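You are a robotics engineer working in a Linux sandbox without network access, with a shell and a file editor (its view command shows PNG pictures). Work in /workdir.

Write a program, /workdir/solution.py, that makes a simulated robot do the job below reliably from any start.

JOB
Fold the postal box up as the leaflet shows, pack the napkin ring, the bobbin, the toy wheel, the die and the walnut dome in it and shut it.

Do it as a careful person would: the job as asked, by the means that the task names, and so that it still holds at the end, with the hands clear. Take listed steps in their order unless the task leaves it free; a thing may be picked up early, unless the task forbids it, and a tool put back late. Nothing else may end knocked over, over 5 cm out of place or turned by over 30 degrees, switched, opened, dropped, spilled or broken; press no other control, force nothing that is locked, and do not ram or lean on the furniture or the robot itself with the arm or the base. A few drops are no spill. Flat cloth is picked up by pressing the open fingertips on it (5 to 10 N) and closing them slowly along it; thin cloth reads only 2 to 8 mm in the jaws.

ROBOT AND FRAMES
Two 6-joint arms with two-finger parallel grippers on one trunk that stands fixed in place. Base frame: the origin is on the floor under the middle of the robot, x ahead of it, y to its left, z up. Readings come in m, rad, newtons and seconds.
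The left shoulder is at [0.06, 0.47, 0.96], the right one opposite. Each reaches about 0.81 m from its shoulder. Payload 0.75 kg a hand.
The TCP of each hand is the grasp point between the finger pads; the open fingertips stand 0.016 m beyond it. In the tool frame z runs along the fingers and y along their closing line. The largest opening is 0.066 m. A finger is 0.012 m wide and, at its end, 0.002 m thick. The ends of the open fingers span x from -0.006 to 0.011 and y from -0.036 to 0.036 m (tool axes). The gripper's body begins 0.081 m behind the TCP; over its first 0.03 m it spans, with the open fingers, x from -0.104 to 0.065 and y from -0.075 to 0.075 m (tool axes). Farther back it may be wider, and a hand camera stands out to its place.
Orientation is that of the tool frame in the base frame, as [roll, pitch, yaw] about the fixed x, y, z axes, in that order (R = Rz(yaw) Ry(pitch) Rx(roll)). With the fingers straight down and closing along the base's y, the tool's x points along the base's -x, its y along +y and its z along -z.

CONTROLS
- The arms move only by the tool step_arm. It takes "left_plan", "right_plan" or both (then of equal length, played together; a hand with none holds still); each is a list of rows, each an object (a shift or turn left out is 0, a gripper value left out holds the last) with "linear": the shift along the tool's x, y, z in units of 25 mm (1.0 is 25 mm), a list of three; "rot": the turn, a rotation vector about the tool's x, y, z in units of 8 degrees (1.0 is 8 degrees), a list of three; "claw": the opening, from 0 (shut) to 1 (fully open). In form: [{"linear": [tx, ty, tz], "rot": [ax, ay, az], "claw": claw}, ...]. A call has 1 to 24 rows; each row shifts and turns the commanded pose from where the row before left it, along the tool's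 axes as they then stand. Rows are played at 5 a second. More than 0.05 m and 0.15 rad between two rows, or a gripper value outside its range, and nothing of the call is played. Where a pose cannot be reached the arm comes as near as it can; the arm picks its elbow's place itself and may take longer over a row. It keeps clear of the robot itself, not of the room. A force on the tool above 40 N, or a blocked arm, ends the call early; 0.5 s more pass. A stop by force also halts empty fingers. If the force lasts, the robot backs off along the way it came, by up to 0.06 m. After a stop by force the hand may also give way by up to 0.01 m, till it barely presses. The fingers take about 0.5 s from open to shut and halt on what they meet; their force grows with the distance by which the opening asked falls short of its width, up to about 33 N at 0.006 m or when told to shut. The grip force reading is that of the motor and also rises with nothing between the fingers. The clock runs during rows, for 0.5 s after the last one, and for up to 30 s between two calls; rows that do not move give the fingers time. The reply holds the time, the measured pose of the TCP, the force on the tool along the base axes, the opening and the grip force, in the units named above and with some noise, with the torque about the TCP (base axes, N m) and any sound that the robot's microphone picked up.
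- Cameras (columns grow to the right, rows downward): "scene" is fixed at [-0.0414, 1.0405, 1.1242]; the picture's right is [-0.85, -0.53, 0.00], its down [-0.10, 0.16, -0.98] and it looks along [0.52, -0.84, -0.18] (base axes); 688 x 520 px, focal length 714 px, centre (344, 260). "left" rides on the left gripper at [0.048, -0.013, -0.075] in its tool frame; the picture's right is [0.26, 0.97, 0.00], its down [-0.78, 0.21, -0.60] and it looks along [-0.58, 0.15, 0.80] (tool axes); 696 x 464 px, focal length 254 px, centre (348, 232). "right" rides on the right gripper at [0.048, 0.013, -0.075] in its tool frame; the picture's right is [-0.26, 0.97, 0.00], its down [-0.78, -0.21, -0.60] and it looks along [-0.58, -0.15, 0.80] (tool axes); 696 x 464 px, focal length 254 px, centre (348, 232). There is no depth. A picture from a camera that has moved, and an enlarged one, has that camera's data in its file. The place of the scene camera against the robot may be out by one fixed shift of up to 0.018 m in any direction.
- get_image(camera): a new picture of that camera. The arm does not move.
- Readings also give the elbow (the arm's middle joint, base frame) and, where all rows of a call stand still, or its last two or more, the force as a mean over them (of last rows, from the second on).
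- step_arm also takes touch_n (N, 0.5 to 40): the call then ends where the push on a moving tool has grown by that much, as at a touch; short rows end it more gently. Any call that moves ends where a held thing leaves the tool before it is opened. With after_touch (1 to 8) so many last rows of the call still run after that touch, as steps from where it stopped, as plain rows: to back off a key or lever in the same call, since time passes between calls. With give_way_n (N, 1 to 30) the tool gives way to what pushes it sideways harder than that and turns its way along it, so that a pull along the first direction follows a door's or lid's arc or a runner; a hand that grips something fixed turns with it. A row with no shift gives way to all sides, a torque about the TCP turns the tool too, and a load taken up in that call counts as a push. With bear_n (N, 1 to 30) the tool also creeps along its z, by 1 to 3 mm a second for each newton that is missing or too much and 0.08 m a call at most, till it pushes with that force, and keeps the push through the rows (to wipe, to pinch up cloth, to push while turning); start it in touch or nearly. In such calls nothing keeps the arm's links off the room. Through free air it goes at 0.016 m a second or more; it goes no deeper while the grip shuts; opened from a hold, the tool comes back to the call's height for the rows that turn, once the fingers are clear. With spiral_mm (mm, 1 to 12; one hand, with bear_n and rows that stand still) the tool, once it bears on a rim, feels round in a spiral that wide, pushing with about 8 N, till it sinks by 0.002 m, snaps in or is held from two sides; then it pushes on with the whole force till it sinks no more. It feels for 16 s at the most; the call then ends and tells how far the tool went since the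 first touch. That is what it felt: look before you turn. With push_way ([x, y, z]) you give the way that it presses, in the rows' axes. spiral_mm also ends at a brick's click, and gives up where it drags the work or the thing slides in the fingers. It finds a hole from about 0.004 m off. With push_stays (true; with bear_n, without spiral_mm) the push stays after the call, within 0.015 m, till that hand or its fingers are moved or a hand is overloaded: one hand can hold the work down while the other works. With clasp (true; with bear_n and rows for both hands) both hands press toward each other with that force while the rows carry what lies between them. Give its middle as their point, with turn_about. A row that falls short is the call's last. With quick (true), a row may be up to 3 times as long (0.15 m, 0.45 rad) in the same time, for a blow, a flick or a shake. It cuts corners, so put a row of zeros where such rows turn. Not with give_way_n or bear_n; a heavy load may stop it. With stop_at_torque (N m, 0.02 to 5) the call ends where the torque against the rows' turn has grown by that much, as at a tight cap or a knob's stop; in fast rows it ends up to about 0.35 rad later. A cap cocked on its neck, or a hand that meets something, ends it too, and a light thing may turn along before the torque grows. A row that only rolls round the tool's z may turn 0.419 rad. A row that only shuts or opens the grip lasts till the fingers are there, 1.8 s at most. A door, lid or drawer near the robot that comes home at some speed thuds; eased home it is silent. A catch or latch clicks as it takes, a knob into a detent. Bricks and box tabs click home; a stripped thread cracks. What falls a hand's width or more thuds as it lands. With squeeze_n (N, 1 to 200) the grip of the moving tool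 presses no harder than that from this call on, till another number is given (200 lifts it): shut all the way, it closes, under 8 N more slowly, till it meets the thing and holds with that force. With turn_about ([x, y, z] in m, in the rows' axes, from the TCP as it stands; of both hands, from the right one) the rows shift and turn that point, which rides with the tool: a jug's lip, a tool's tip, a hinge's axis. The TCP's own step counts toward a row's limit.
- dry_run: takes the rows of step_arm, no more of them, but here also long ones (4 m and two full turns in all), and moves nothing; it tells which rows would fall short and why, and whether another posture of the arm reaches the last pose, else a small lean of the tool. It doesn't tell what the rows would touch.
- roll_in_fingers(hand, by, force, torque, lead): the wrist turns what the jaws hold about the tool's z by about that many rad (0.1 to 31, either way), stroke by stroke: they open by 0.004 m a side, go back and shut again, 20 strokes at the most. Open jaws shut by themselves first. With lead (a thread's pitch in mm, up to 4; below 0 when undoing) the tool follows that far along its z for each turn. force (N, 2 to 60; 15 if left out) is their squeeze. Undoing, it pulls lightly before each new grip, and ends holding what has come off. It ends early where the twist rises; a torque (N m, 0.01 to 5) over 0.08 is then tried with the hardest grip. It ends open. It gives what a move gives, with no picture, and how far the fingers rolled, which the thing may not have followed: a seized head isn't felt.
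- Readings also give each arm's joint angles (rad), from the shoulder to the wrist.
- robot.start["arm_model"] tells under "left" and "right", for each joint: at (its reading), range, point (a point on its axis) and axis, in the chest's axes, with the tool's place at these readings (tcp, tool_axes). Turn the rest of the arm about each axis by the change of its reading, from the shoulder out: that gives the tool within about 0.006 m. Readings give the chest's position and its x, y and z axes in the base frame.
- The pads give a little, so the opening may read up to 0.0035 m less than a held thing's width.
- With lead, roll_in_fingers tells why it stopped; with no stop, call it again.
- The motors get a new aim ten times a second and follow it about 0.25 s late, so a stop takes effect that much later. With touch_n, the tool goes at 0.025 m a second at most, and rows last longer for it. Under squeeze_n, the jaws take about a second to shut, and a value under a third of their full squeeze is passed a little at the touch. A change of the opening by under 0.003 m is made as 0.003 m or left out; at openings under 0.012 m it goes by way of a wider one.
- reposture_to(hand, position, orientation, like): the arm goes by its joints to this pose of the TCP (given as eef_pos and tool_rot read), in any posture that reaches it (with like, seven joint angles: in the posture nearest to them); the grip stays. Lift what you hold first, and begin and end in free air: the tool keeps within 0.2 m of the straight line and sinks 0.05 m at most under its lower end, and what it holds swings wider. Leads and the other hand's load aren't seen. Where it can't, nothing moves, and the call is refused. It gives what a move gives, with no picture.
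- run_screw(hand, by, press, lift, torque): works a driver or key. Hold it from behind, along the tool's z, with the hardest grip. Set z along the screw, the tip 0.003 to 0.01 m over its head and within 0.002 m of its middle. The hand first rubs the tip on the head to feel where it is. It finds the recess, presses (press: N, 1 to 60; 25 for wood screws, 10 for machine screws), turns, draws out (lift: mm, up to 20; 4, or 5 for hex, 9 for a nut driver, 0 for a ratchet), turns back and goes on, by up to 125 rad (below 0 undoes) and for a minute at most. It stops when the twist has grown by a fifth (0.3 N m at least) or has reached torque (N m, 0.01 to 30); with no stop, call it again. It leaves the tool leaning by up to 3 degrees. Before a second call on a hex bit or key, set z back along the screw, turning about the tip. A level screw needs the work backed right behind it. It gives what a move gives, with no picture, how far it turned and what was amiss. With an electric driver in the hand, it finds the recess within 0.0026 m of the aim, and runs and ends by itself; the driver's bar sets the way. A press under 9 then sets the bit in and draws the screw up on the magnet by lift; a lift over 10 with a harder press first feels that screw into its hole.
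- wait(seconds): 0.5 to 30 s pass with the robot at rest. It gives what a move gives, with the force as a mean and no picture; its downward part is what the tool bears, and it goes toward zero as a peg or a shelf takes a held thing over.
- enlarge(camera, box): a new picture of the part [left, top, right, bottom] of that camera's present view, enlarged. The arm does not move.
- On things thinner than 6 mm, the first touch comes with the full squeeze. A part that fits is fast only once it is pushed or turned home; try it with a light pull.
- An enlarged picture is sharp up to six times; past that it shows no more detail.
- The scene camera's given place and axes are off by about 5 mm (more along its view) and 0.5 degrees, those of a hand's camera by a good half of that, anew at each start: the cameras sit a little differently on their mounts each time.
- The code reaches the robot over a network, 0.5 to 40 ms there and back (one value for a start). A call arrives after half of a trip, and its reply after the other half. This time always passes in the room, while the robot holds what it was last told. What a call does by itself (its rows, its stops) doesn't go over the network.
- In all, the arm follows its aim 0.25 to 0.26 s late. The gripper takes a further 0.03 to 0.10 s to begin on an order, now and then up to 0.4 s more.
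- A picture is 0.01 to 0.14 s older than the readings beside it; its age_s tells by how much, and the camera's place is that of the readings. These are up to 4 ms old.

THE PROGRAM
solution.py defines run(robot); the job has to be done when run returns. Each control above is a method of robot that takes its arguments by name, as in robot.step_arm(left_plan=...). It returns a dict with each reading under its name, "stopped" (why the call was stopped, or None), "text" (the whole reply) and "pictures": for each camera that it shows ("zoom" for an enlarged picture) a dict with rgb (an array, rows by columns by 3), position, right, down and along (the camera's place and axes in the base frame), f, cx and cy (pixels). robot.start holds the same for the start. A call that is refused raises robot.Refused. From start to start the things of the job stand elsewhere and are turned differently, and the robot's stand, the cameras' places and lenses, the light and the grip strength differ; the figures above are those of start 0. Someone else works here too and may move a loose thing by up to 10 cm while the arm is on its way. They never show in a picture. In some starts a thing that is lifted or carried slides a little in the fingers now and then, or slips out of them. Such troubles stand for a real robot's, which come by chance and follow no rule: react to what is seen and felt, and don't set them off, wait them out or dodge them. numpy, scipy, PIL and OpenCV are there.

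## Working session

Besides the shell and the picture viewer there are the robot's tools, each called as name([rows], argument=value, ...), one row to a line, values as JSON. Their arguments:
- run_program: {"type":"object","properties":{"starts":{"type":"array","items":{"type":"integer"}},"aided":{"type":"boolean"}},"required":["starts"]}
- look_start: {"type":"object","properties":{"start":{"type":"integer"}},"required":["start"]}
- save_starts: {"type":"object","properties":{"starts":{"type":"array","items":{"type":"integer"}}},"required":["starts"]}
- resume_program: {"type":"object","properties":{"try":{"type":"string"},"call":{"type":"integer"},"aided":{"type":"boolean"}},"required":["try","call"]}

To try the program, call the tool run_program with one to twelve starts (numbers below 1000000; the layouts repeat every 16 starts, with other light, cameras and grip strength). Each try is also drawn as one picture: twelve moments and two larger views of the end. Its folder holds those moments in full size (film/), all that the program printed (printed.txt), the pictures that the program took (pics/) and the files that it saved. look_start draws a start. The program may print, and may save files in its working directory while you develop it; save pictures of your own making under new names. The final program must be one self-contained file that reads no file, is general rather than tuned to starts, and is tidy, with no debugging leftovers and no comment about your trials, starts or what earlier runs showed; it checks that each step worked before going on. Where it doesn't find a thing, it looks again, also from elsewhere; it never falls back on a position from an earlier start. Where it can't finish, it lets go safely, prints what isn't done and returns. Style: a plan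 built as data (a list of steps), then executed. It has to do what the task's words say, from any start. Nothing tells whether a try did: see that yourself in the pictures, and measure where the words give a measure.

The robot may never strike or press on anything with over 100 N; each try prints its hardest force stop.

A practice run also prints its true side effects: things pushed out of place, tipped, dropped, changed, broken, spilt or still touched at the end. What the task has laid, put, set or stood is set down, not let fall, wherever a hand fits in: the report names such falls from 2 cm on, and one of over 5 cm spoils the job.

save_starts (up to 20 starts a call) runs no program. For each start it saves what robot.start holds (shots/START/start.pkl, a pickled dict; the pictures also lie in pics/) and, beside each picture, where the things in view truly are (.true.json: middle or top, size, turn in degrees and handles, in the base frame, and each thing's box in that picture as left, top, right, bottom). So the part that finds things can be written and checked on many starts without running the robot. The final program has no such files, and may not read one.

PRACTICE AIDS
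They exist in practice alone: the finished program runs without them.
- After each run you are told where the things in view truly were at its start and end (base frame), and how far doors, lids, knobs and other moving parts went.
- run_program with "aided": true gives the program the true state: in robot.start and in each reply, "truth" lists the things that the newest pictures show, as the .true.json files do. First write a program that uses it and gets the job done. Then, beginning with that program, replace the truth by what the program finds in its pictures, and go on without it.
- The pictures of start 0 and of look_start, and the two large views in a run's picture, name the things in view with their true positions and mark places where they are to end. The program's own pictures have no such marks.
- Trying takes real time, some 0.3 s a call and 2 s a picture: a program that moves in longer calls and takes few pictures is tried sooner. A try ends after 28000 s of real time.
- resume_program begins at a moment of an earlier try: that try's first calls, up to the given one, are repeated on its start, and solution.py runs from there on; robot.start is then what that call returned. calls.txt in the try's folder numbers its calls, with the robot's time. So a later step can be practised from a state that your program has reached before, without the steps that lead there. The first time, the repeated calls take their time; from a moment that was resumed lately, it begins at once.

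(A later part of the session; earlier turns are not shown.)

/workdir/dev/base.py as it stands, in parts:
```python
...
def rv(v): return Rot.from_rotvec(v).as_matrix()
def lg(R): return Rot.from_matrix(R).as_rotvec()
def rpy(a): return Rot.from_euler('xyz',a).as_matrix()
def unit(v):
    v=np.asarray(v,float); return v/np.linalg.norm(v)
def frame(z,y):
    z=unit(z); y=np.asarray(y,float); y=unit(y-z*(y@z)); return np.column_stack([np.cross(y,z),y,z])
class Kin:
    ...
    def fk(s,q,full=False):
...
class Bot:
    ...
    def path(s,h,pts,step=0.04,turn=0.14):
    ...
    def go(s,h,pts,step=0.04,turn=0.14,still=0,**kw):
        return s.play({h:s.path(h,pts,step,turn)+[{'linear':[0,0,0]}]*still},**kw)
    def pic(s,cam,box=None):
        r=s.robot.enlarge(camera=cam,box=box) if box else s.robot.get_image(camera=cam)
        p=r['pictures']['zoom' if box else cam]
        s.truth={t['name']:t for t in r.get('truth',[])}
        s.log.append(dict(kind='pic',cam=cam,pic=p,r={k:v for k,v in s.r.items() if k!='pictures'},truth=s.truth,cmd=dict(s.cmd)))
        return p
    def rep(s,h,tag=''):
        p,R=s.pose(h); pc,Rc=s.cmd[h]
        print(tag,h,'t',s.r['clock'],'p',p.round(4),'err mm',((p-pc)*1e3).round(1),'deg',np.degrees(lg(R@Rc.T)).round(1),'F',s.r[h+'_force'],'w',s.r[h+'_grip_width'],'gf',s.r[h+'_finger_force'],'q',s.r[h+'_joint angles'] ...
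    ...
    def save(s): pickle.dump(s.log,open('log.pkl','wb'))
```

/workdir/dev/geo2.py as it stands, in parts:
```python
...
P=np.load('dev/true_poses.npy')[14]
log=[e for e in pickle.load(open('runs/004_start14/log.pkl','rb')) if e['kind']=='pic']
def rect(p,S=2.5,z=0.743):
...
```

View /workdir/pics/a.png

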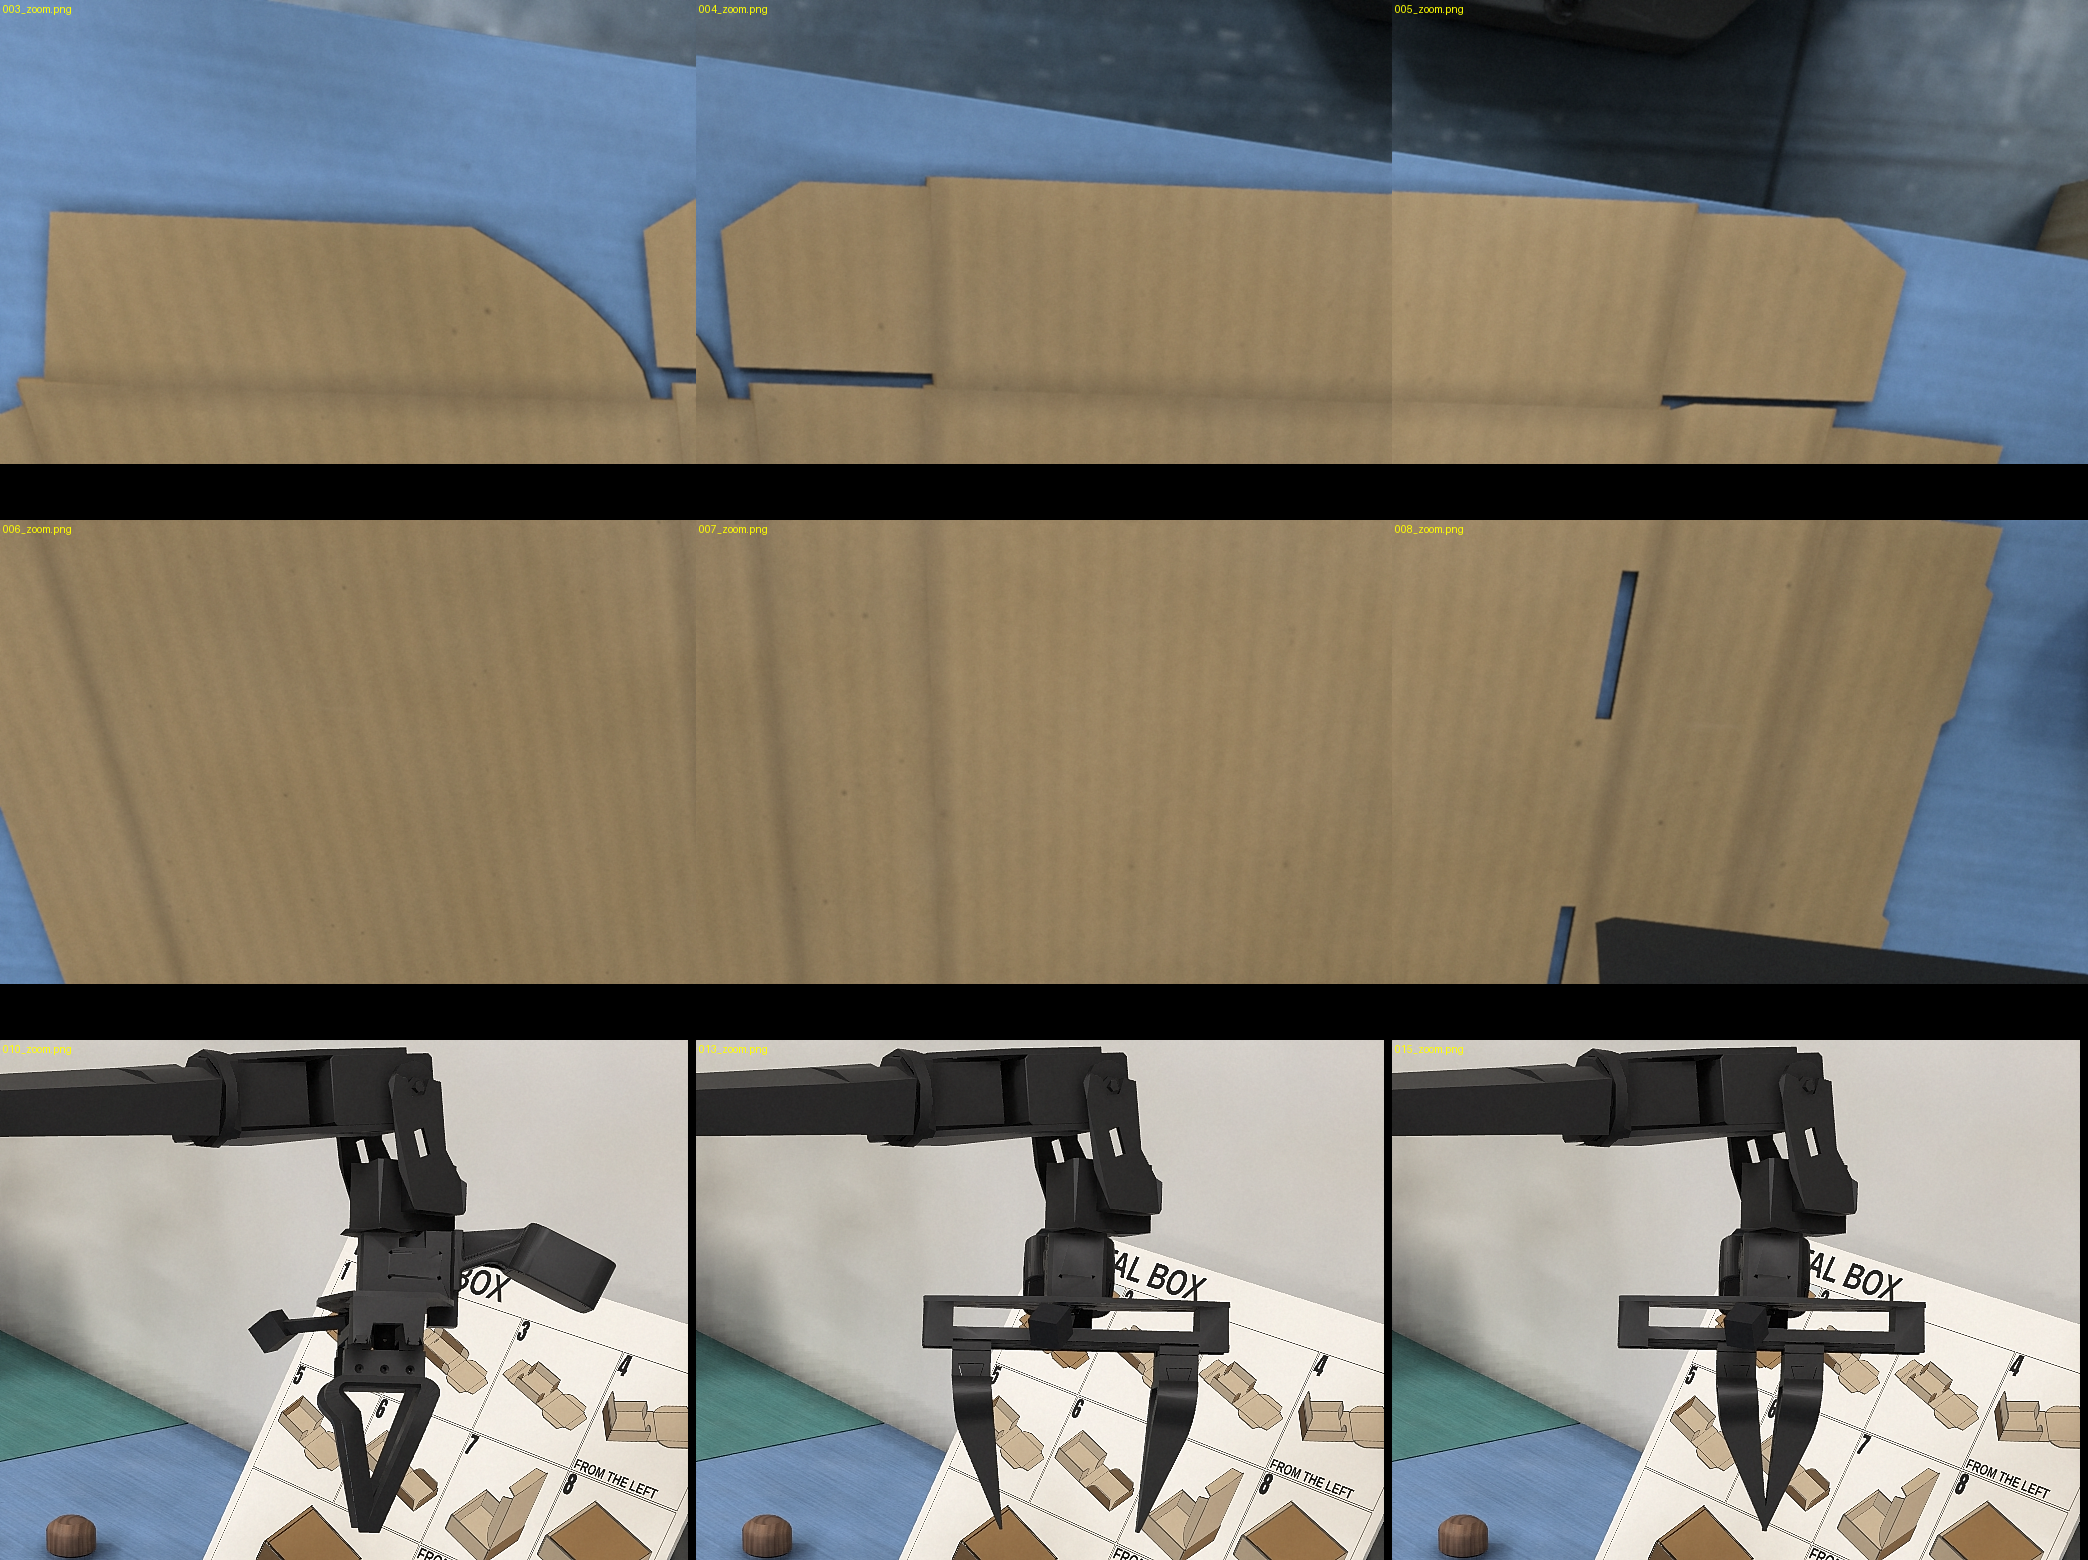

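```bash
cd /workdir; cat > dev/geo3.py <<'E'
import pickle,numpy as np,sys
sys.path.insert(0,'dev')
from base import *
from scipy.optimize import least_squares
P=np.load('dev/true_poses.npy')[14]
L=[e['pic'] for e in pickle.load(open('runs/005_start14/log.pkl','rb')) if e['kind']=='pic'][1:7]
pts=dict(w1=(51,211),w0=(45,380),lidc=(18,378),flap0=(21,405),w2=(471,227),w3=(540,266),w4=(587,303),w5=(620,336),w6=(642,370),w7=(651,398),lidb=(672,400),bw=(673,382),
be1=(722,230),be2=(800,181),be3=(926,186),sb=(927,177),be0=(734,366),be00=(933,374),bw1=(750,382),bw0=(922,389),
sf=(1697,204),fe3=(1696,214),fe2=(1840,218),fe1=(1906,271),fe0=(1873,402),fe00=(1662,396),fw0=(1695,404),fw00=(1671,409),fw1=(1837,409),fw2=(1833,427),iw=(2002,446),
t0=(1986,585),t1=(1993,594),t2=(1953,717),t3=(1941,725),tt3=(1883,915),tt2=(1889,921),s0=(1623,571),s1=(1638,572),s2=(1611,719),s3=(1596,718),ss3=(1561,907),ss2=(1575,906),fl=(0,808),fl2=(63,983),fl3=(0,413))
def uv(x):
    o={}
    for n,(a,b) in pts.items():
        p=L[a//696+3*(b//520)]; a%=696; b%=520
        d=rv(x[3:])@(p['along']+p['right']*(a+.5-p['cx'])/p['f']+p['down']*(b+.5-p['cy'])/p['f']); c=p['position']+x[:3]
        X=c+d*(.743-c[2])/d[2]; X=X[:2]-P[:2]; cs,sn=np.cos(P[2]),np.sin(P[2])
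        o[n]=np.array([cs*X[0]+sn*X[1],-sn*X[0]+cs*X[1]])*1e3
    return o
def res(x):
    o=uv(x)
    return np.r_[o['fe1'][0]-137.4,o['fe0'][0]-137.4,o['be1'][0]+132,o['be0'][0]+132,o['sb'][1]-125,o['sf'][1]-125,o['sb'][0]+o['sf'][0],o['s3'][1]+o['ss3'][1],o['s2'][1]+o['ss2'][1],o['t2'][1]+o['tt2'][1],o['s3'][0]-o['ss3'][0],o['s0'][0]-o['s3'][0],o['t1'][0]-o['tt2'][0],o['w1'][1]-o['w2'][1],o['fl'][0]+326.4,o['fl2'][0]+326.4,o['be0'][1]-o['fe0'][1],x[:3]*30,x[3:]*5]
r=least_squares(res,np.zeros(6)); print(r.fun.round(2),r.x[:3]*1e3,np.degrees(r.x[3:]))
for n,v in uv(r.x).items(): print(n,v.round(1))
E
python3 dev/geo3.py
```

```text
[ 0.45  0.94 -0.08 -0.57 -1.02 -1.35 -0.35  0.37  0.57  0.24  0.   -0.06
 -0.35  0.28  0.44 -0.49  0.76 -0.32 -0.06 -0.07  0.08 -0.2   0.15] [-10.61502039  -1.8357572   -2.41823357] [ 0.96929588 -2.25816453  1.69896924]
w1 [-269.7  112.2]
w0 [-283.4   78.3]
lidc [-289.8   78.5]
flap0 [-291.2   72.8]
w2 [-172.9  112. ]
w3 [-158.   104.8]
w4 [-147.9   97.7]
w5 [-140.8   91.2]
w6 [-136.3   84.2]
w7 [-134.8   78.3]
lidb [-129.6   78. ]
bw [-128.9   81.8]
be1 [-132.1  112.5]
be2 [-112.7  122.4]
be3 [-83.3 122.3]
sb [-83. 124.]
be0 [-132.6   85.1]
be00 [-83.2  84.7]
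bw1 [-129.    81.8]
bw0 [-86.1  81.4]
sf [ 82.6 123.7]
fe3 [ 82.8 121.7]
fe2 [118.2 122. ]
fe1 [137.8 112. ]
fe0 [138.3  84.4]
fe00 [83.1 84.3]
fw0 [92.1 82.8]
fw00 [86.1 81.5]
fw1 [129.4  82.6]
fw2 [129.6  78.6]
iw [175.8  75.4]
t0 [176.5  62.1]
t1 [179.2  60. ]
t2 [179.1  29.2]
t3 [176.4  27. ]
tt3 [177.1 -27.1]
tt2 [179.6 -28.9]
s0 [77.6 63. ]
s1 [81.6 62.9]
s2 [81.9 26.6]
s3 [77.6 26.7]
ss3 [ 77.6 -26.4]
ss2 [ 81.8 -26. ]
fl [-326.    -5.4]
fl2 [-326.9  -56.3]
fl3 [-297.    70.9]
```

```bash
cd /workdir; cat > dev/mount.py <<'E'
import pickle,numpy as np,sys,cv2
sys.path.insert(0,'dev')
from base import *
out=[]
for s in range(16):
    st=pickle.load(open(f'shots/{s}/start.pkl','rb'))
    for h in('right','left'):
        p=st['pictures'][h]; R=rpy(st[h+'_tool_rot']); t=np.array(st[h+'_eef_pos'])
        if h=='right': print(s,h,(R.T@(p['position']-t)*1e3).round(1),(R.T@p['right']).round(3),(R.T@p['along']).round(3),p['f'],p['rgb'].shape,st[h+'_grip_width'])
    out.append(cv2.resize(st['pictures']['right']['rgb'][130:260,230:480],None,fx=2,fy=2,interpolation=cv2.INTER_CUBIC))
cv2.imwrite('pics/a.png',np.vstack([np.hstack(out[i*4:i*4+4]) for i in range(4)])[...,::-1])
st=pickle.load(open(f'shots/3/start.pkl','rb'))
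for h in('right','left'):
    k=Kin(st['arm_model'][h],np.array(st['chest position']))
    p,R,J,P=k.fk(np.zeros(7),True); print(h,p.round(4),R.round(3),P.round(4),J[3:].T.round(3),sep='\n')
E
python3 dev/mount.py
```

```text
0 right [ 48.   13.1 -75.2] [-0.257  0.966  0.001] [-0.576 -0.154  0.803] 254.3 (464, 696, 3) 0.0661
1 right [ 48.2  12.8 -74.9] [-0.259  0.966  0.   ] [-0.576 -0.154  0.803] 254.3 (464, 696, 3) 0.066
2 right [ 48.1  12.6 -75. ] [-0.257  0.966 -0.002] [-0.577 -0.152  0.802] 254.3 (464, 696, 3) 0.0661
3 right [ 48.5  12.9 -75.4] [-0.255  0.967 -0.   ] [-0.577 -0.152  0.803] 254.3 (464, 696, 3) 0.066
4 right [ 48.1  13.  -74.9] [-0.255  0.967 -0.002] [-0.578 -0.151  0.802] 254.3 (464, 696, 3) 0.0661
5 right [ 48.6  12.8 -75. ] [-0.255  0.967  0.001] [-0.578 -0.153  0.801] 254.3 (464, 696, 3) 0.066
6 right [ 48.2  12.7 -74.9] [-0.256  0.967  0.001] [-0.577 -0.153  0.802] 254.3 (464, 696, 3) 0.0659
7 right [ 47.8  12.7 -75. ] [-0.255  0.967 -0.001] [-0.578 -0.151  0.802] 254.3 (464, 696, 3) 0.066
8 right [ 48.4  12.5 -74.9] [-0.256  0.967 -0.001] [-0.578 -0.152  0.802] 254.3 (464, 696, 3) 0.066
9 right [ 48.2  12.8 -75. ] [-0.254  0.967  0.002] [-0.577 -0.153  0.802] 254.3 (464, 696, 3) 0.0661
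10 right [ 47.6  12.8 -74.9] [-0.256  0.967 -0.   ] [-0.576 -0.153  0.803] 254.3 (464, 696, 3) 0.066
11 right [ 48.1  13.1 -75.1] [-0.255  0.967  0.002] [-0.576 -0.154  0.803] 254.3 (464, 696, 3) 0.0661
12 right [ 48.   13.1 -74.7] [-0.257  0.966 -0.001] [-0.577 -0.153  0.803] 254.3 (464, 696, 3) 0.066
13 right [ 48.5  12.3 -75.1] [-0.258  0.966  0.001] [-0.578 -0.155  0.801] 254.3 (464, 696, 3) 0.0661
14 right [ 48.   12.2 -75.4] [-0.256  0.967 -0.   ] [-0.578 -0.153  0.801] 254.3 (464, 696, 3) 0.066
15 right [ 48.7  12.5 -74.9] [-0.257  0.966 -0.001] [-0.578 -0.152  0.802] 254.3 (464, 696, 3) 0.0661
right
[ 0.1198 -0.4701  1.7597]
[[ 1.    -0.001 -0.001]
 [ 0.001  1.    -0.   ]
 [ 0.001  0.     1.   ]]
[[ 0.0602 -0.4701  0.9118]
 [ 0.0602 -0.4701  0.9599]
 [ 0.0602 -0.4701  0.9599]
 [ 0.1198 -0.4701  1.2599]
 [ 0.1199 -0.4701  1.4599]
 [ 0.1198 -0.4701  1.5599]
 [ 0.1198 -0.4702  1.6647]]
[[ 0.  0.  1.]
 [ 0.  1.  0.]
 [ 0.  0.  0.]
 [ 0.  1.  0.]
 [ 0. -0.  1.]
 [ 0.  1.  0.]
 [ 0. -0.  1.]]
left
[0.1197 0.4699 1.7596]
[[ 1.     0.001 -0.001]
 [-0.001  1.     0.   ]
 [ 0.001 -0.     1.   ]]
[[0.0602 0.4699 0.9119]
 [0.0602 0.4699 0.9599]
 [0.0602 0.4699 0.9599]
 [0.1198 0.4699 1.2599]
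 [0.1197 0.4699 1.4599]
 [0.1198 0.4699 1.5599]
 [0.1198 0.4699 1.6646]]
[[ 0.  0. -1.]
 [ 0.  1.  0.]
 [ 0.  0.  0.]
 [ 0.  1.  0.]
 [-0.  0. -1.]
 [ 0.  1. -0.]
 [-0. -0. -1.]]
```

View /workdir/pics/a.png

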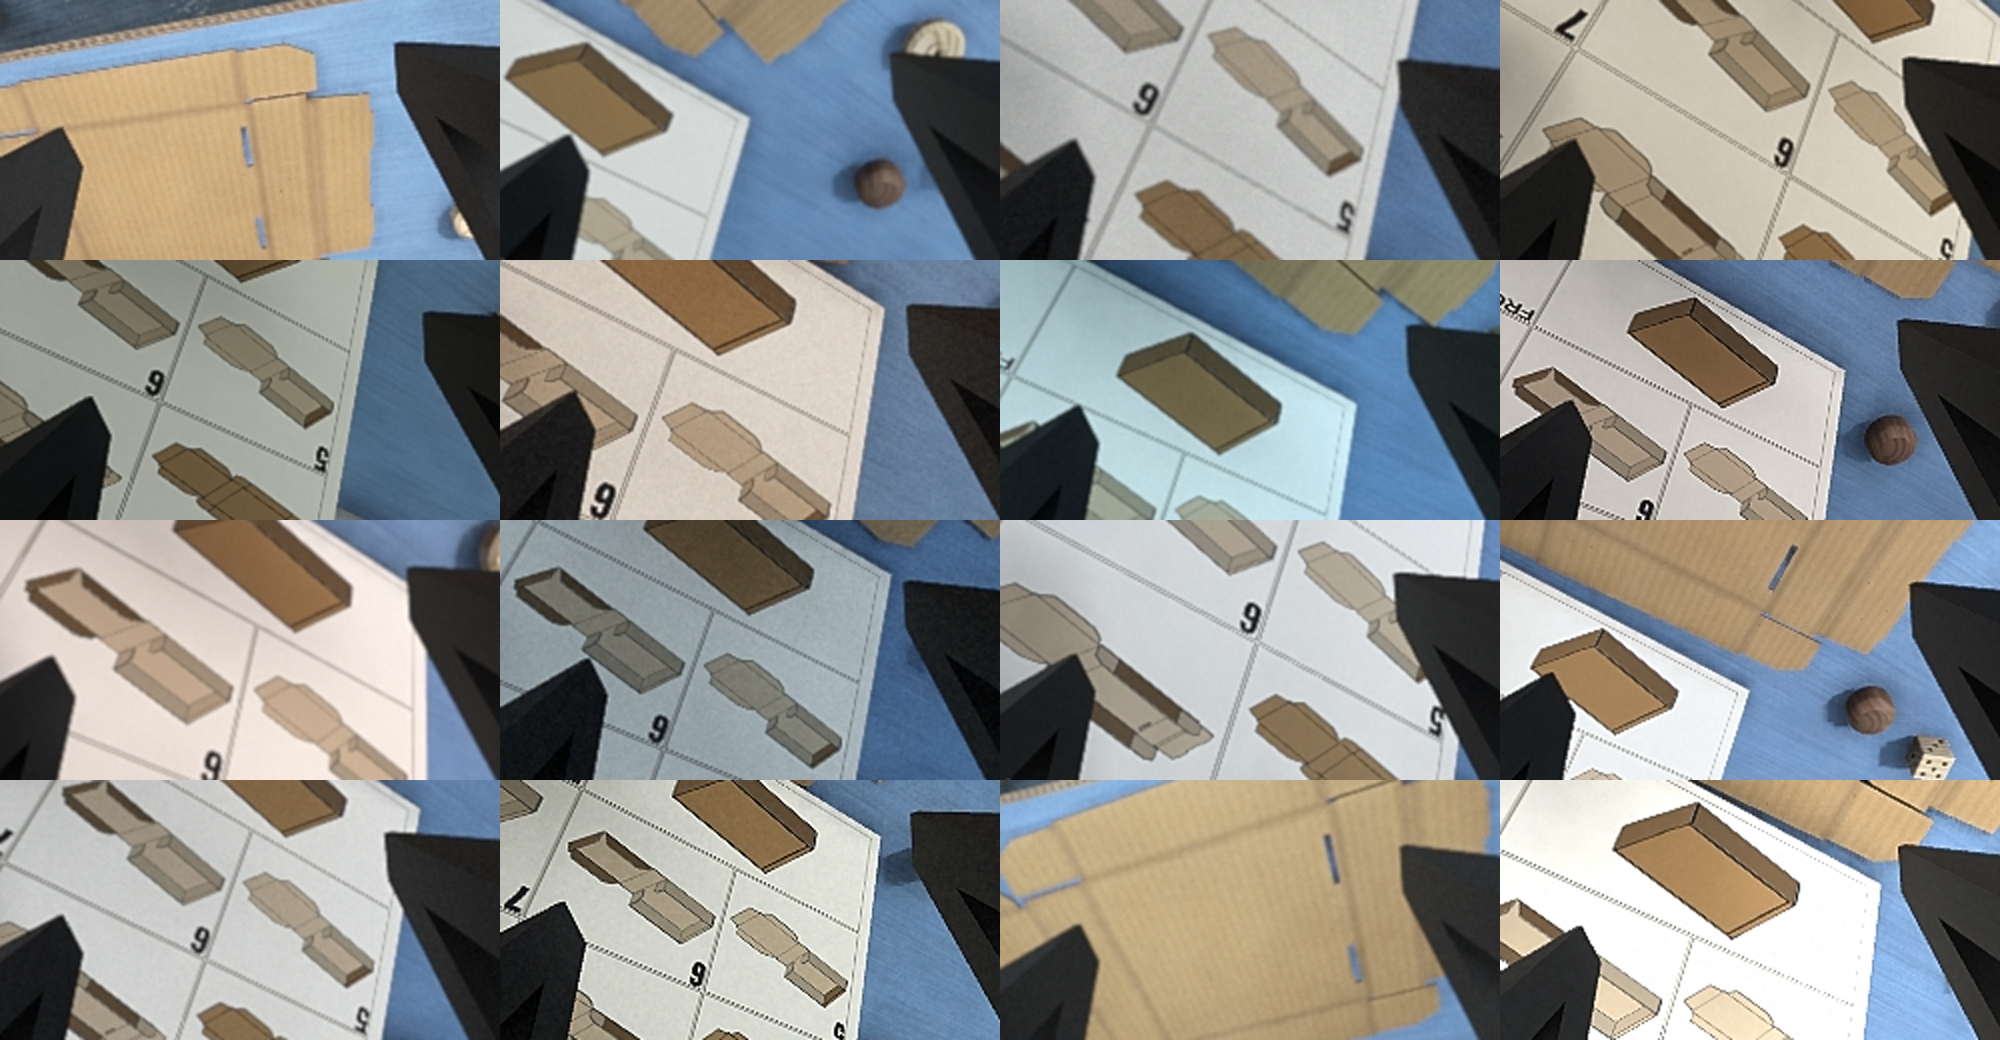

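```bash
cd /workdir; cat > dev/fing1.py <<'E'
import pickle,numpy as np,sys,cv2
sys.path.insert(0,'dev')
from base import *
from scipy.optimize import least_squares
def mount(h):
    s=1 if h=='right' else -1
    al=unit([-0.5772,-0.1528*s,0.8022]); rt=unit([-0.256*s,0.9667,0]); rt=unit(rt-al*(rt@al))
    return np.array([48.2,12.7*s,-75.]),np.column_stack([rt,np.cross(al,rt),al])
data=[]
for s in range(16):
    st=pickle.load(open(f'shots/{s}/start.pkl','rb'))
    for h in('right','left'): data.append(((s,h),st['pictures'][h]['rgb'],66.))
for e in pickle.load(open('runs/004_start14/log.pkl','rb')):
    if e['kind']=='pic' and e['cam']=='right' and e['r']['right_grip_width']<0.06: data.append(((14,'right'),e['pic']['rgb'],e['r']['right_grip_width']*1e3))
keys=sorted({d[0] for d in data})
# points: A tip +x outer, A2 up the +x outer edge, B tip -x inner, B2 up the -x inner edge, C tip +x inner
def pts(m,sg,w):
    A=np.array([m[0],sg*(w/2+m[1]),m[2]]);A2=np.array([m[3],sg*(w/2+m[4]),-20]);B=np.array([m[5],sg*(w/2+m[6]),m[2]]);B2=np.array([m[7],sg*(w/2+m[8]),-35]);C=np.array([m[0],sg*(w/2+m[6]),m[2]])
    return [(A,A2),(B,B2),(C,B)]
def proj(h,d,X):
    c,R=mount(h); Y=(X-c-d[:3])@(R@rv(d[3:]*1e-3)); return np.array([348,232])+254.3*Y[:,:2]/Y[:,2:]-.5
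def samples(m,w):
    X=[];T=[];I=[]
    for sg in(1,-1):
        L=pts(m,sg,w); cen=(L[0][1]+L[1][1]+L[2][0]+L[2][1])/4
        for k,(a,b) in enumerate(L):
            for t in (np.linspace(.1,1,10) if k<2 else np.linspace(.3,.7,4)):
                X.append(a+(b-a)*t);T.append(a+(b-a)*(t+.01));I.append(cen)
    return np.array(X),np.array(T),np.array(I)
m=np.array([7,1.5,16,17,13,-5,0,-22,3.]); D=np.zeros((len(keys),6))
for it,rng in enumerate((14,10,6,4,3,3)):
    obs=[]
    for k,im,w in data:
        if w<10: continue
        g=im.astype('f4').mean(2); X,T,I=samples(m,w); d=D[keys.index(k)]
        p=proj(k[1],d,X); t=proj(k[1],d,T)-p; t/=np.linalg.norm(t,axis=1)[:,None]; n=t[:,::-1]*[1,-1]; n*=-np.sign(((proj(k[1],d,I)-p)*n).sum(1))[:,None]
        o=np.arange(-rng-2,rng+2.1,.25)
        pr=sum(cv2.remap(g,*[(p[:,j,None]+n[:,j,None]*o+t[:,j,None]*a).astype('f4') for j in(0,1)],cv2.INTER_CUBIC) for a in(-1,0,1))/3
        gr=(pr[:,8:]-pr[:,:-8])*(np.minimum.accumulate(pr[:,::-1],1)[:,::-1][:,:-8]<70)*(np.maximum.accumulate(pr,1)[:,:-8]<80); j=gr.argmax(1); ok=gr.max(1)>25
        obs.append((k,w,p+n*o[4:-4][j][:,None],n,ok))
    def res(x):
        mm=x[:9];DD=x[9:].reshape(-1,6);r=[]
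        for k,w,q,n,ok in obs:
            r.append(((proj(k[1],DD[keys.index(k)],samples(mm,w)[0])-q)*n).sum(1)*ok*(1 if w>60 else 2))
        return np.concatenate(r+[DD[:,:3].ravel()/3*.3,DD[:,3:].ravel()/3*.3,[mm[6]*3]])
    r=least_squares(res,np.r_[m,D.ravel()],loss='soft_l1',f_scale=.5 if it>1 else 2,max_nfev=12); m=r.x[:9]; D=r.x[9:].reshape(-1,6)
    print(m.round(2),np.median(np.abs(r.fun)))
print(D.mean(0).round(2),D.std(0).round(2)); print(D[keys.index((14,'right'))])
out=[]
for k,im,w in [data[0],data[3],data[28],data[-1]]:
    im=cv2.resize(im,None,fx=3,fy=3,interpolation=cv2.INTER_CUBIC)
    for p in proj(k[1],D[keys.index(k)],samples(m,w)[0]): cv2.circle(im,tuple(((p+.5)*3).astype(int)),2,(255,0,0),-1)
    out.append(im[400:1000,550:1550])
cv2.imwrite('pics/a.png',np.vstack([np.hstack(out[:2]),np.hstack(out[2:])])[...,::-1])
E
time python3 dev/fing1.py
```

```text
[  7.77   2.51  16.22  15.5   17.44  -1.85   0.04 -20.51   5.1 ] 0.20281437177719042
[  7.75   2.26  17.54  15.24  18.87  -2.16   0.21 -21.07   5.42] 0.11646323223989935
[  7.63   2.52  17.17  15.18  18.53  -2.14   0.23 -20.73   5.31] 0.07383019103587123
[  7.61   2.68  17.15  15.14  18.75  -2.11   0.21 -20.83   5.36] 0.04173047776553662
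[  7.62   2.69  17.11  15.15  18.63  -2.09   0.2  -20.8    5.35] 0.03522479799733445
[  7.6    2.77  17.11  15.13  18.76  -2.08   0.2  -20.83   5.36] 0.030301419520014222
[ 0.01 -0.32  0.2  -0.2  -0.54  0.14] [2.2  1.66 3.06 2.16 2.73 3.26]
[ 3.60663419 -0.26665843 -1.44007636 -0.27882249  0.08687711 -1.64486   ]
real	0m59.134s
user	1m2.926s
sys	0m0.156s
```

View /workdir/pics/a.png

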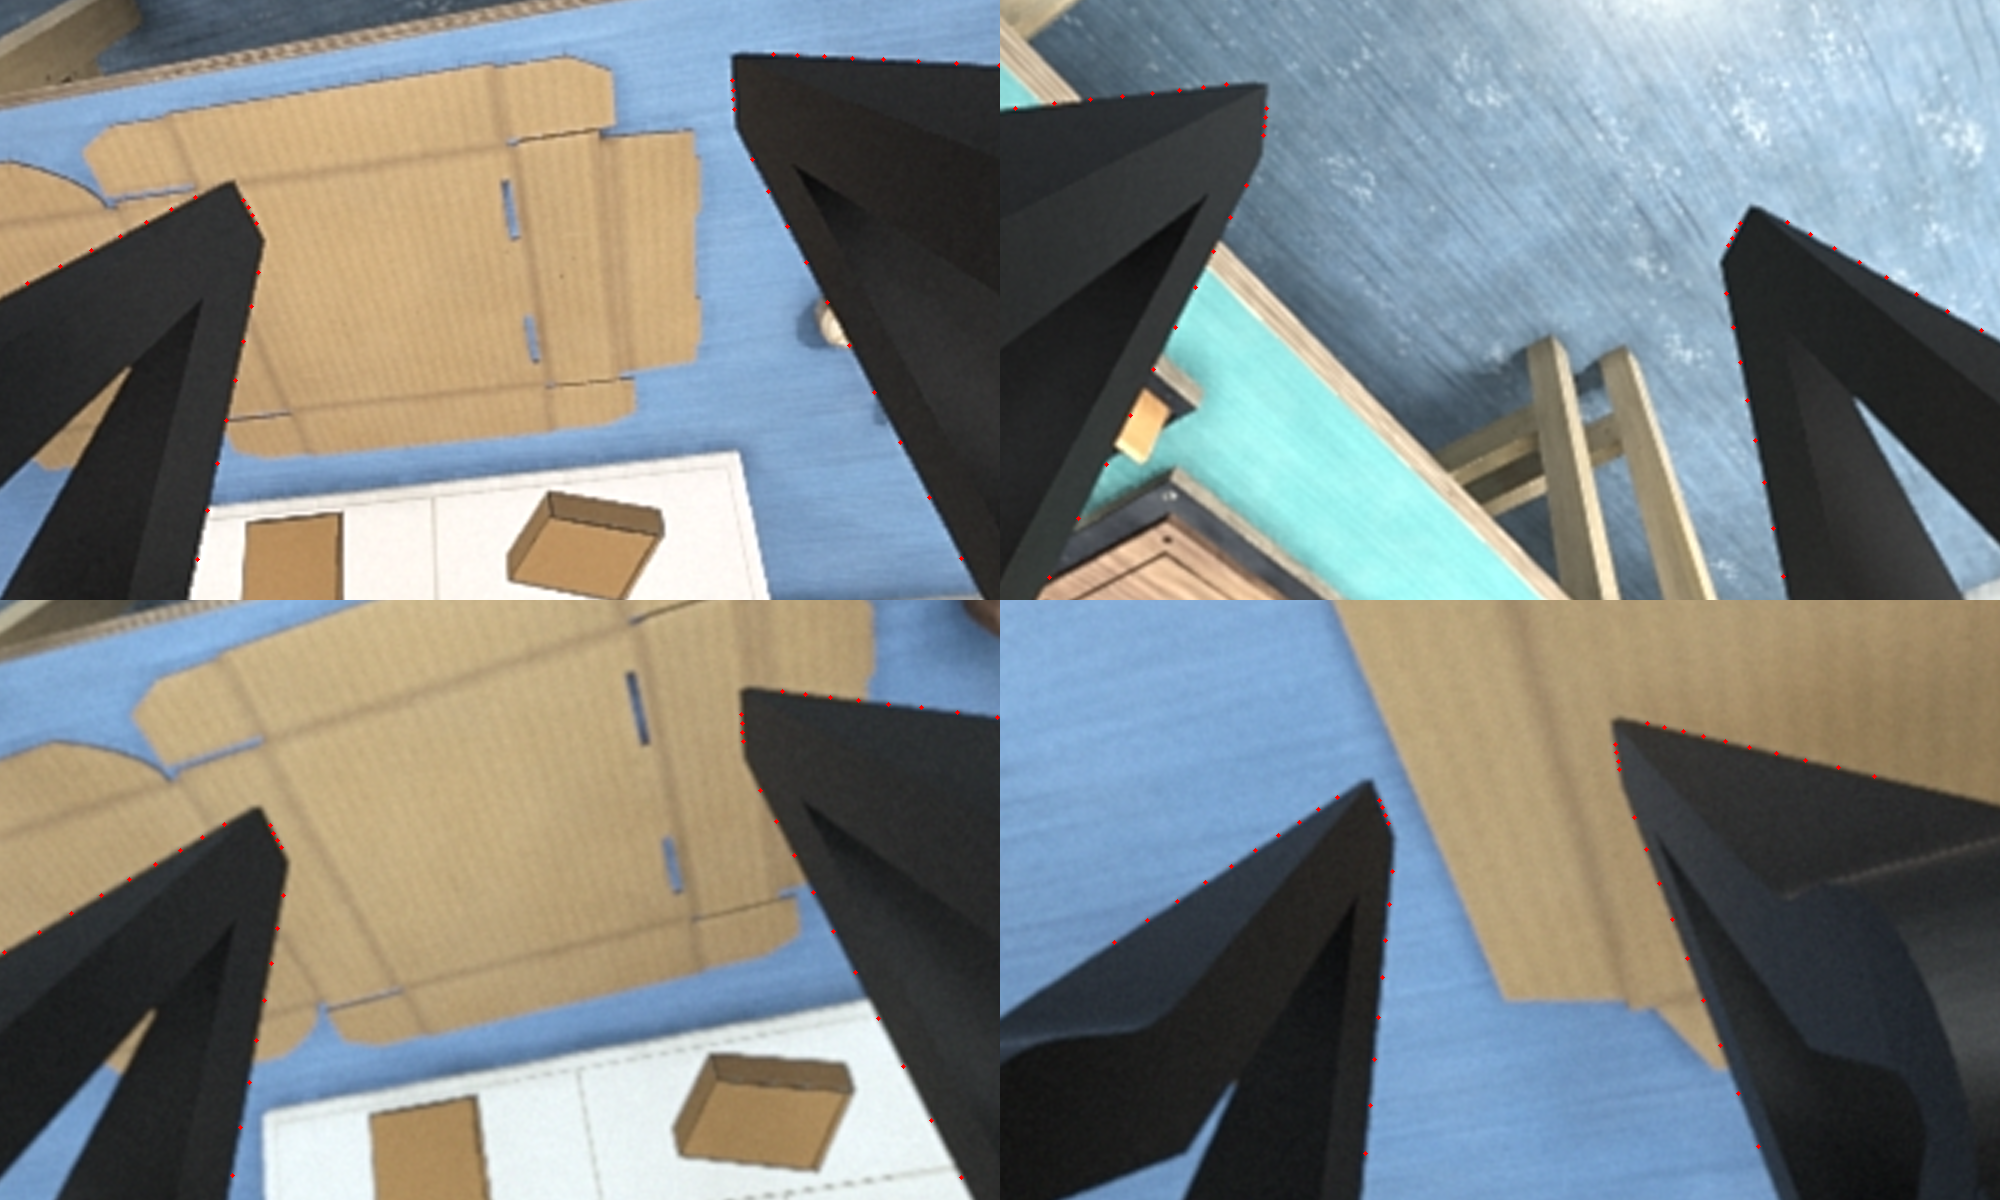

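```bash
cd /workdir; cat > dev/card.py <<'E'
from base import *
import cv2
MM=1e-3; UP=np.array([0,0,1.]); TABLE=0.74; HALF=1.5*MM
def build():
    P={}
    def add(n,parent,at,out,poly,hinged):
        P[n]=dict(parent=parent,at=np.r_[at,0]*MM,out=np.r_[out,0.],poly=np.array(poly,float)*MM,hinged=hinged)
    def sym(h): return h+[(u,-v) for u,v in h[::-1]]
    add('base',None,(0,0),(1,0),sym([(86.7,81.5),(-86.6,81.5)]),{0,1,2,3})
    for s,n in((1,'right'),(-1,'left')):
        m=lambda h:[(u,s*v) for u,v in h]
        add(n+' side','base',(0,s*81.5),(0,s),m([(83,81.5),(83,124.5),(-83,124.5),(-83,81.5)]),{0,2,3})
        add(n+' front ear',n+' side',(83.2,s*103.5),(1,0),m([(83,84.5),(137.6,84.5),(137.6,112.5),(118,122.6),(83,122.6)]),{4})
        add(n+' back ear',n+' side',(-83.2,s*103.5),(-1,0),m([(-83,84.5),(-132.2,84.5),(-132.2,112.5),(-112.7,122.6),(-83,122.6)]),{4})
    add('front wall','base',(86.7,0),(1,0),sym([(86.7,81.5),(92,82.8),(129.5,82.8)]),{2,5})
    add('wall top','front wall',(129.5,0),(1,0),sym([(129.5,78.5),(136.5,78.3)]),{1,3})
    add('inner wall','wall top',(136.5,0),(1,0),sym([(136.5,78.3),(176.2,75.5),(176.2,62),(179.2,60),(179.2,29),(176.2,27)]),{11})
    add('back wall','base',(-86.6,0),(-1,0),sym([(-86.6,81.6),(-129.7,81.6)]),{1,3})
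    add('lid','back wall',(-129.7,0),(-1,0),sym([(-129.7,77.5),(-292.4,77.5)]),{0,1,2,3})
    for s,n in((1,'right'),(-1,'left')):
        m=lambda h:[(u,s*v) for u,v in h]
        add(n+' lid wing','lid',(-211,s*77),(0,s),m([(-134.8,77.5),(-136.3,84.2),(-140.8,91.2),(-148,97.7),(-158,104.8),(-173,112),(-270.3,112),(-284.5,77.5)]),{7})
    add('lid flap','lid',(-292.4,0),(-1,0),sym([(-292.4,72.8),(-326.4,60)]),{3})
    for p in P.values(): p['axis']=np.cross(p['out'],UP)
    return P
PANELS=build(); NAMES=list(PANELS)
SLOTS=[np.array([(77.6,s*26.5),(81.8,s*26.5),(81.8,s*63),(77.6,s*63)])*MM for s in(1,-1)]
def edge_samples(step=3.5*MM):
    X=[];N=[];K=[];E=[]; e=0
    for k,p in enumerate(PANELS.values()):
        for poly,skip,sg in [(p['poly'],p['hinged'],1)]+([(s,(),-1) for s in SLOTS] if k==0 else []):
            nx=np.roll(poly,-1,0); area=np.sign((poly[:,0]*nx[:,1]-poly[:,1]*nx[:,0]).sum())
            for i,(a,b) in enumerate(zip(poly,nx)):
                L=np.linalg.norm(b-a); e+=1
                if i in skip or L<4*MM: continue
                n=max(1,int(round((L-2*MM)/step))); t=(b-a)/L
                for j in range(n):
                    X.append(np.r_[a+t*(MM+(L-2*MM)*(j+.5)/n),0]); N.append(np.r_[t[1],-t[0],0]*area*sg); K.append(k); E.append(e)
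    return np.array(X),np.array(N),np.array(K),np.array(E)
EX,EN,EK,EE=edge_samples()
def frames(ang):
    F={}
    for n,p in PANELS.items():
        if p['parent'] is None: F[n]=(np.eye(3),np.zeros(3)); continue
        R0,t0=F[p['parent']]; R=rv(p['axis']*ang.get(n,0.)); F[n]=(R0@R,t0+R0@(p['at']-R@p['at']))
    return F
def inside(poly,q):
    a=poly[None];b=np.roll(poly,-1,0)[None]; x=q[:,0,None];y=q[:,1,None]
    cr=(a[...,1]>y)!=(b[...,1]>y); dy=b[...,1]-a[...,1]; dy=np.where(dy==0,1,dy)
    return (cr&(x<a[...,0]+(y-a[...,1])*(b[...,0]-a[...,0])/dy)).sum(1)%2==1
BELOW={n:[] for n in NAMES}
for n in NAMES:
    m=n
    while PANELS[m]['parent']: BELOW[m].append(NAMES.index(n)); m=PANELS[m]['parent']
def mount(h):
    s=1 if h=='right' else -1
    al=unit([-0.5772,-0.1528*s,0.8022]); rt=unit([-0.256*s,0.9667,0]); rt=unit(rt-al*(rt@al))
    return np.array([48.2,12.7*s,-75.])*MM,np.column_stack([rt,np.cross(al,rt),al])
def campose(p):
    U,_,V=np.linalg.svd(np.column_stack([p['right'],p['down'],p['along']])); return np.array(p['position'],float),U@V
def project(pic,c,R,X):
    Y=(X-c)@R; return np.array([pic['cx']-.5,pic['cy']-.5])+pic['f']*Y[...,:2]/np.maximum(Y[...,2:],1e-4),Y[...,2]
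def profiles(img,p,n,o):
    t=n[:,::-1]*[1,-1]
    return sum(cv2.remap(img,*[(p[:,j,None]+n[:,j,None]*o+t[:,j,None]*a).astype('f4') for j in(0,1)],cv2.INTER_CUBIC,borderMode=cv2.BORDER_REPLICATE) for a in(-1,0,1))/3
def finger_lines(w):
    out=[]
    for s in(1,-1):
        P=lambda x,y,z:np.array([x,s*(w/MM/2+y),z-1.1])*MM
        A,A2,B,B2,C=P(7.6,2.77,17.11),P(15.13,18.76,-20),P(-2.08,.2,17.11),P(-20.83,5.36,-35),P(7.6,.2,17.11)
        cen=(A2+B2+B+C)/4
        for a,b,ts in((A,A2,np.linspace(.1,1,10)),(B,B2,np.linspace(.1,1,10)),(C,B,np.linspace(.3,.7,4))):
            out+=[(a+(b-a)*t,a+(b-a)*(t+.01),cen) for t in ts]
    return np.array(out).transpose(1,0,2)
def fit_mount(pic,h,w):
    from scipy.optimize import least_squares
    c0,R0=mount(h); X,T,I=finger_lines(w); g=pic['rgb'].astype('f4').mean(2); d=np.zeros(6)
    pr=lambda d,X:project(pic,c0+d[:3]*MM,R0@rv(d[3:]*1e-3),X)[0]
    for it,rng in enumerate((18,12,6,4,3)):
        p=pr(d,X); t=pr(d,T)-p; t/=np.linalg.norm(t,axis=1)[:,None]; n=t[:,::-1]*[1,-1]; n*=-np.sign(((pr(d,I)-p)*n).sum(1))[:,None]
        o=np.arange(-rng-1,rng+1.1,.25); v=profiles(g,p,n,o)
        gr=(v[:,8:]-v[:,:-8])*(v[:,:-8]<75); ok=gr.max(1)>20; q=p+n*o[4:-4][gr.argmax(1)][:,None]
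        r=least_squares(lambda d:np.r_[((pr(d,X)-q)*n).sum(1)*ok,d*.1],d,loss='cauchy' if it>1 else 'soft_l1',f_scale=.5 if it>1 else 2); d=r.x
    return c0+d[:3]*MM,R0@rv(d[3:]*1e-3),np.mean(ok&(np.abs(r.fun[:-6])<.5))
def visible(F,c):
    Rs=np.array([F[n][0] for n in NAMES]); ts=np.array([F[n][1] for n in NAMES])
    X=np.einsum('nij,nj->ni',Rs[EK],EX)+ts[EK]; W=Rs[EK][:,:,2]; N=np.einsum('nij,nj->ni',Rs[EK],EN)
    V=c-X; V/=np.linalg.norm(V,axis=1)[:,None]; face=(V*W).sum(1)
    X=X+W*(np.sign(face)*HALF)[:,None]; ok=np.abs(face)>.12
    for k,n in enumerate(NAMES):
        a=(X-ts[k])@Rs[k]; b=(c-ts[k])@Rs[k]; zz=np.sign(b[2])*HALF*.9
        s=(zz-a[:,2])/(b[2]-a[:,2]+1e-12); m=(s>0)&(s<1)&(EK!=k)&ok
        if m.any(): ok[np.flatnonzero(m)[inside(PANELS[n]['poly'],(a[m]+s[m,None]*(b-a[m]))[:,:2])]]=False
    return X,N,np.cross(W,N),ok
def fit_view(pic,c,R,ang,free=(),sig=(8*MM,.05),ranges=(24,16,10,6,4,3),asig=.3):
    """camera pose (box frame) and free hinge angles from the card's edges"""
    img=pic['rgb'].astype('f4'); f=cv2.GaussianBlur(img[...,0]-.5*img[...,2],(0,0),.6); H,Wd=f.shape
    dark=cv2.dilate(cv2.morphologyEx((img.max(2)<75).astype('u1'),cv2.MORPH_OPEN,np.ones((7,7),'u1')),np.ones((9,9),'u1'))
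    ang=dict(ang); x=np.zeros(6+len(free)); pw=np.r_[[1/sig[0]]*3,[1/sig[1]]*3,[1/asig]*len(free)]
    for rng in ranges:
        X,N,T,ok=visible(frames(ang),c); p,z=project(pic,c,R,X)
        ok&=(z>.02)&(p[:,0]>4)&(p[:,0]<Wd-5)&(p[:,1]>4)&(p[:,1]<H-5); i=np.flatnonzero(ok); i=i[dark[p[i,1].astype(int),p[i,0].astype(int)]==0]
        if len(i)<8: return c,R,ang,dict(n=0,good=0,rms=9)
        t=project(pic,c,R,X[i]+T[i]*MM)[0]-p[i]; t/=np.linalg.norm(t,axis=1)[:,None]; n=t[:,::-1]*[1,-1]
        n*=np.sign(((project(pic,c,R,X[i]+N[i]*MM)[0]-p[i])*n).sum(1))[:,None]
        o=np.arange(-rng-1,rng+1.1,.25); v=profiles(f,p[i],n,o); g=v[:,:-8]-v[:,8:]; o=o[4:-4]
        g=g*(profiles(dark.astype('f4'),p[i],n,o)<.5)
        j=(np.minimum(g,60)*np.exp(-.5*(o/rng*1.2)**2)).argmax(1)
        for _ in range(10):
            r=np.arange(len(j)); up=g[r,np.minimum(j+1,len(o)-1)]>g[r,j]; dn=g[r,np.maximum(j-1,0)]>g[r,j]; j=j+up-(dn&~up)
        st=g[np.arange(len(j)),j]; q=p[i]+n*o[j][:,None]; w0=np.clip((st-6)/15,0,1)
        for _ in range(4):
            F=frames(ang); X=visible(F,c)[0][i] if free else X if len(X)==len(i) else X[i]
            pp,z=project(pic,c,R,X); e=((q-pp)*n).sum(1); Y=(X-c)@R
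            G=(np.c_[n,-(n*Y[:,:2]).sum(1)/z]*(pic['f']/z)[:,None])@R.T
            J=[-G,-np.cross(X-c,G)]
            for m in free:
                R0,t0=F[m]; J.append(((np.cross(R0@PANELS[m]['axis'],X-(R0@PANELS[m]['at']+t0))*G).sum(1)*np.isin(EK[i],BELOW[m]))[:,None])
            J=np.hstack(J); w=w0/(1+(e/(rng/5))**2)**2/(1+rng/4)**2
            A=J.T@(J*w[:,None])+np.diag(pw**2); d=np.linalg.solve(A,J.T@(w*e)-pw**2*x); x+=d
            c=c+d[:3]; R=rv(d[3:6])@R
            for m,a in zip(free,d[6:]): ang[m]=ang.get(m,0)+a
    good=(np.abs(e)<1)&(w0>.3)
    return c,R,ang,dict(n=len(i),good=good.mean(),rms=np.sqrt(np.mean(e[good]**2)) if good.any() else 9,i=i,e=e,w=w0,z=z,G=G,N=N[i],sd=np.sqrt(np.diag(np.linalg.inv(A))),p=pp)
def draw(pic,c,R,ang,S=1):
    im=cv2.resize(pic['rgb'],None,fx=S,fy=S,interpolation=cv2.INTER_CUBIC).copy(); X,N,T,ok=visible(frames(ang),c); p,z=project(pic,c,R,X)
    for q in p[ok&(z>.02)]:
        if abs(q).max()<3000: cv2.circle(im,tuple(np.round((q+.5)*S-.5).astype(int)),1,(255,0,0),-1)
    return im
def ik(h,p,R):
    s=1 if h=='right' else -1; w=p-.2*R[:,2]-np.array([.06,-.47*s,.96]); a=np.arctan2(w[1],w[0]); r=np.hypot(w[0],w[1]); D=np.hypot(r,w[2]); L=np.hypot(.06,.3); off=np.arctan2(.06,.3)
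    if D>L+.3-1e-4: return None
    q2=np.arctan2(r,w[2])-np.arccos(np.clip((L*L+D*D-.09)/(2*L*D),-1,1))-off; q4=np.pi-np.arccos(np.clip((L*L+.09-D*D)/(2*L*.3),-1,1))+off
    M=(rv([0,0,a])@rv([0,q2+q4,0])).T@R
    return np.array([s*a,q2,0,q4,s*np.arctan2(M[1,2],M[0,2]),np.arccos(np.clip(M[2,2],-1,1)),s*np.arctan2(M[2,1],-M[2,0])])
E
cat > solution.py <<'E'
import sys; sys.path.insert(0,'/workdir/dev')
from card import *
def run(robot):
    b=Bot(robot); rng=np.random.default_rng(0)
    D=frame([0,0,-1],[0,1,0]); n=0
    yaw=0;lean=np.zeros(2)
    while n<45:
        yaw2=np.clip(yaw+rng.normal()*.8,-2.2,2.2); lean2=np.clip(lean*.6+rng.normal(size=2)*.35,-.8,.8)
        R=rv([*lean2,0])@rv([0,0,yaw2])@D
        tgt=np.array([.52+rng.normal()*.02,rng.uniform(-.45,-.15),.74]); p=tgt-(R@unit([-.25,-.1,1]))*rng.uniform(.12,.2)
        q=ik('right',p,R)
        if q is None or p[2]<.84 or p[0]>.58 or (p-R[:,2]*.15)[0]>.6 or q[1]>1.1 or not .35<q[5]<2.1 or abs(q[6])>2.8 or abs(q[4])>1.8: continue
        p0,R0=b.cmd['right']; w=lg(R0.T@R); qs=[ik('right',p0+(p-p0)*t,R0@rv(w*t)) for t in np.linspace(0,1,20)]
        if any(q is None for q in qs) or np.abs(np.diff(qs,axis=0)).max()>.4: continue
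        yaw,lean=yaw2,lean2; n+=1
        b.go('right',[(p,R)],still=2); b.rep('right'); b.pic('right')
    b.save()
E
```

```text
(no output)
```

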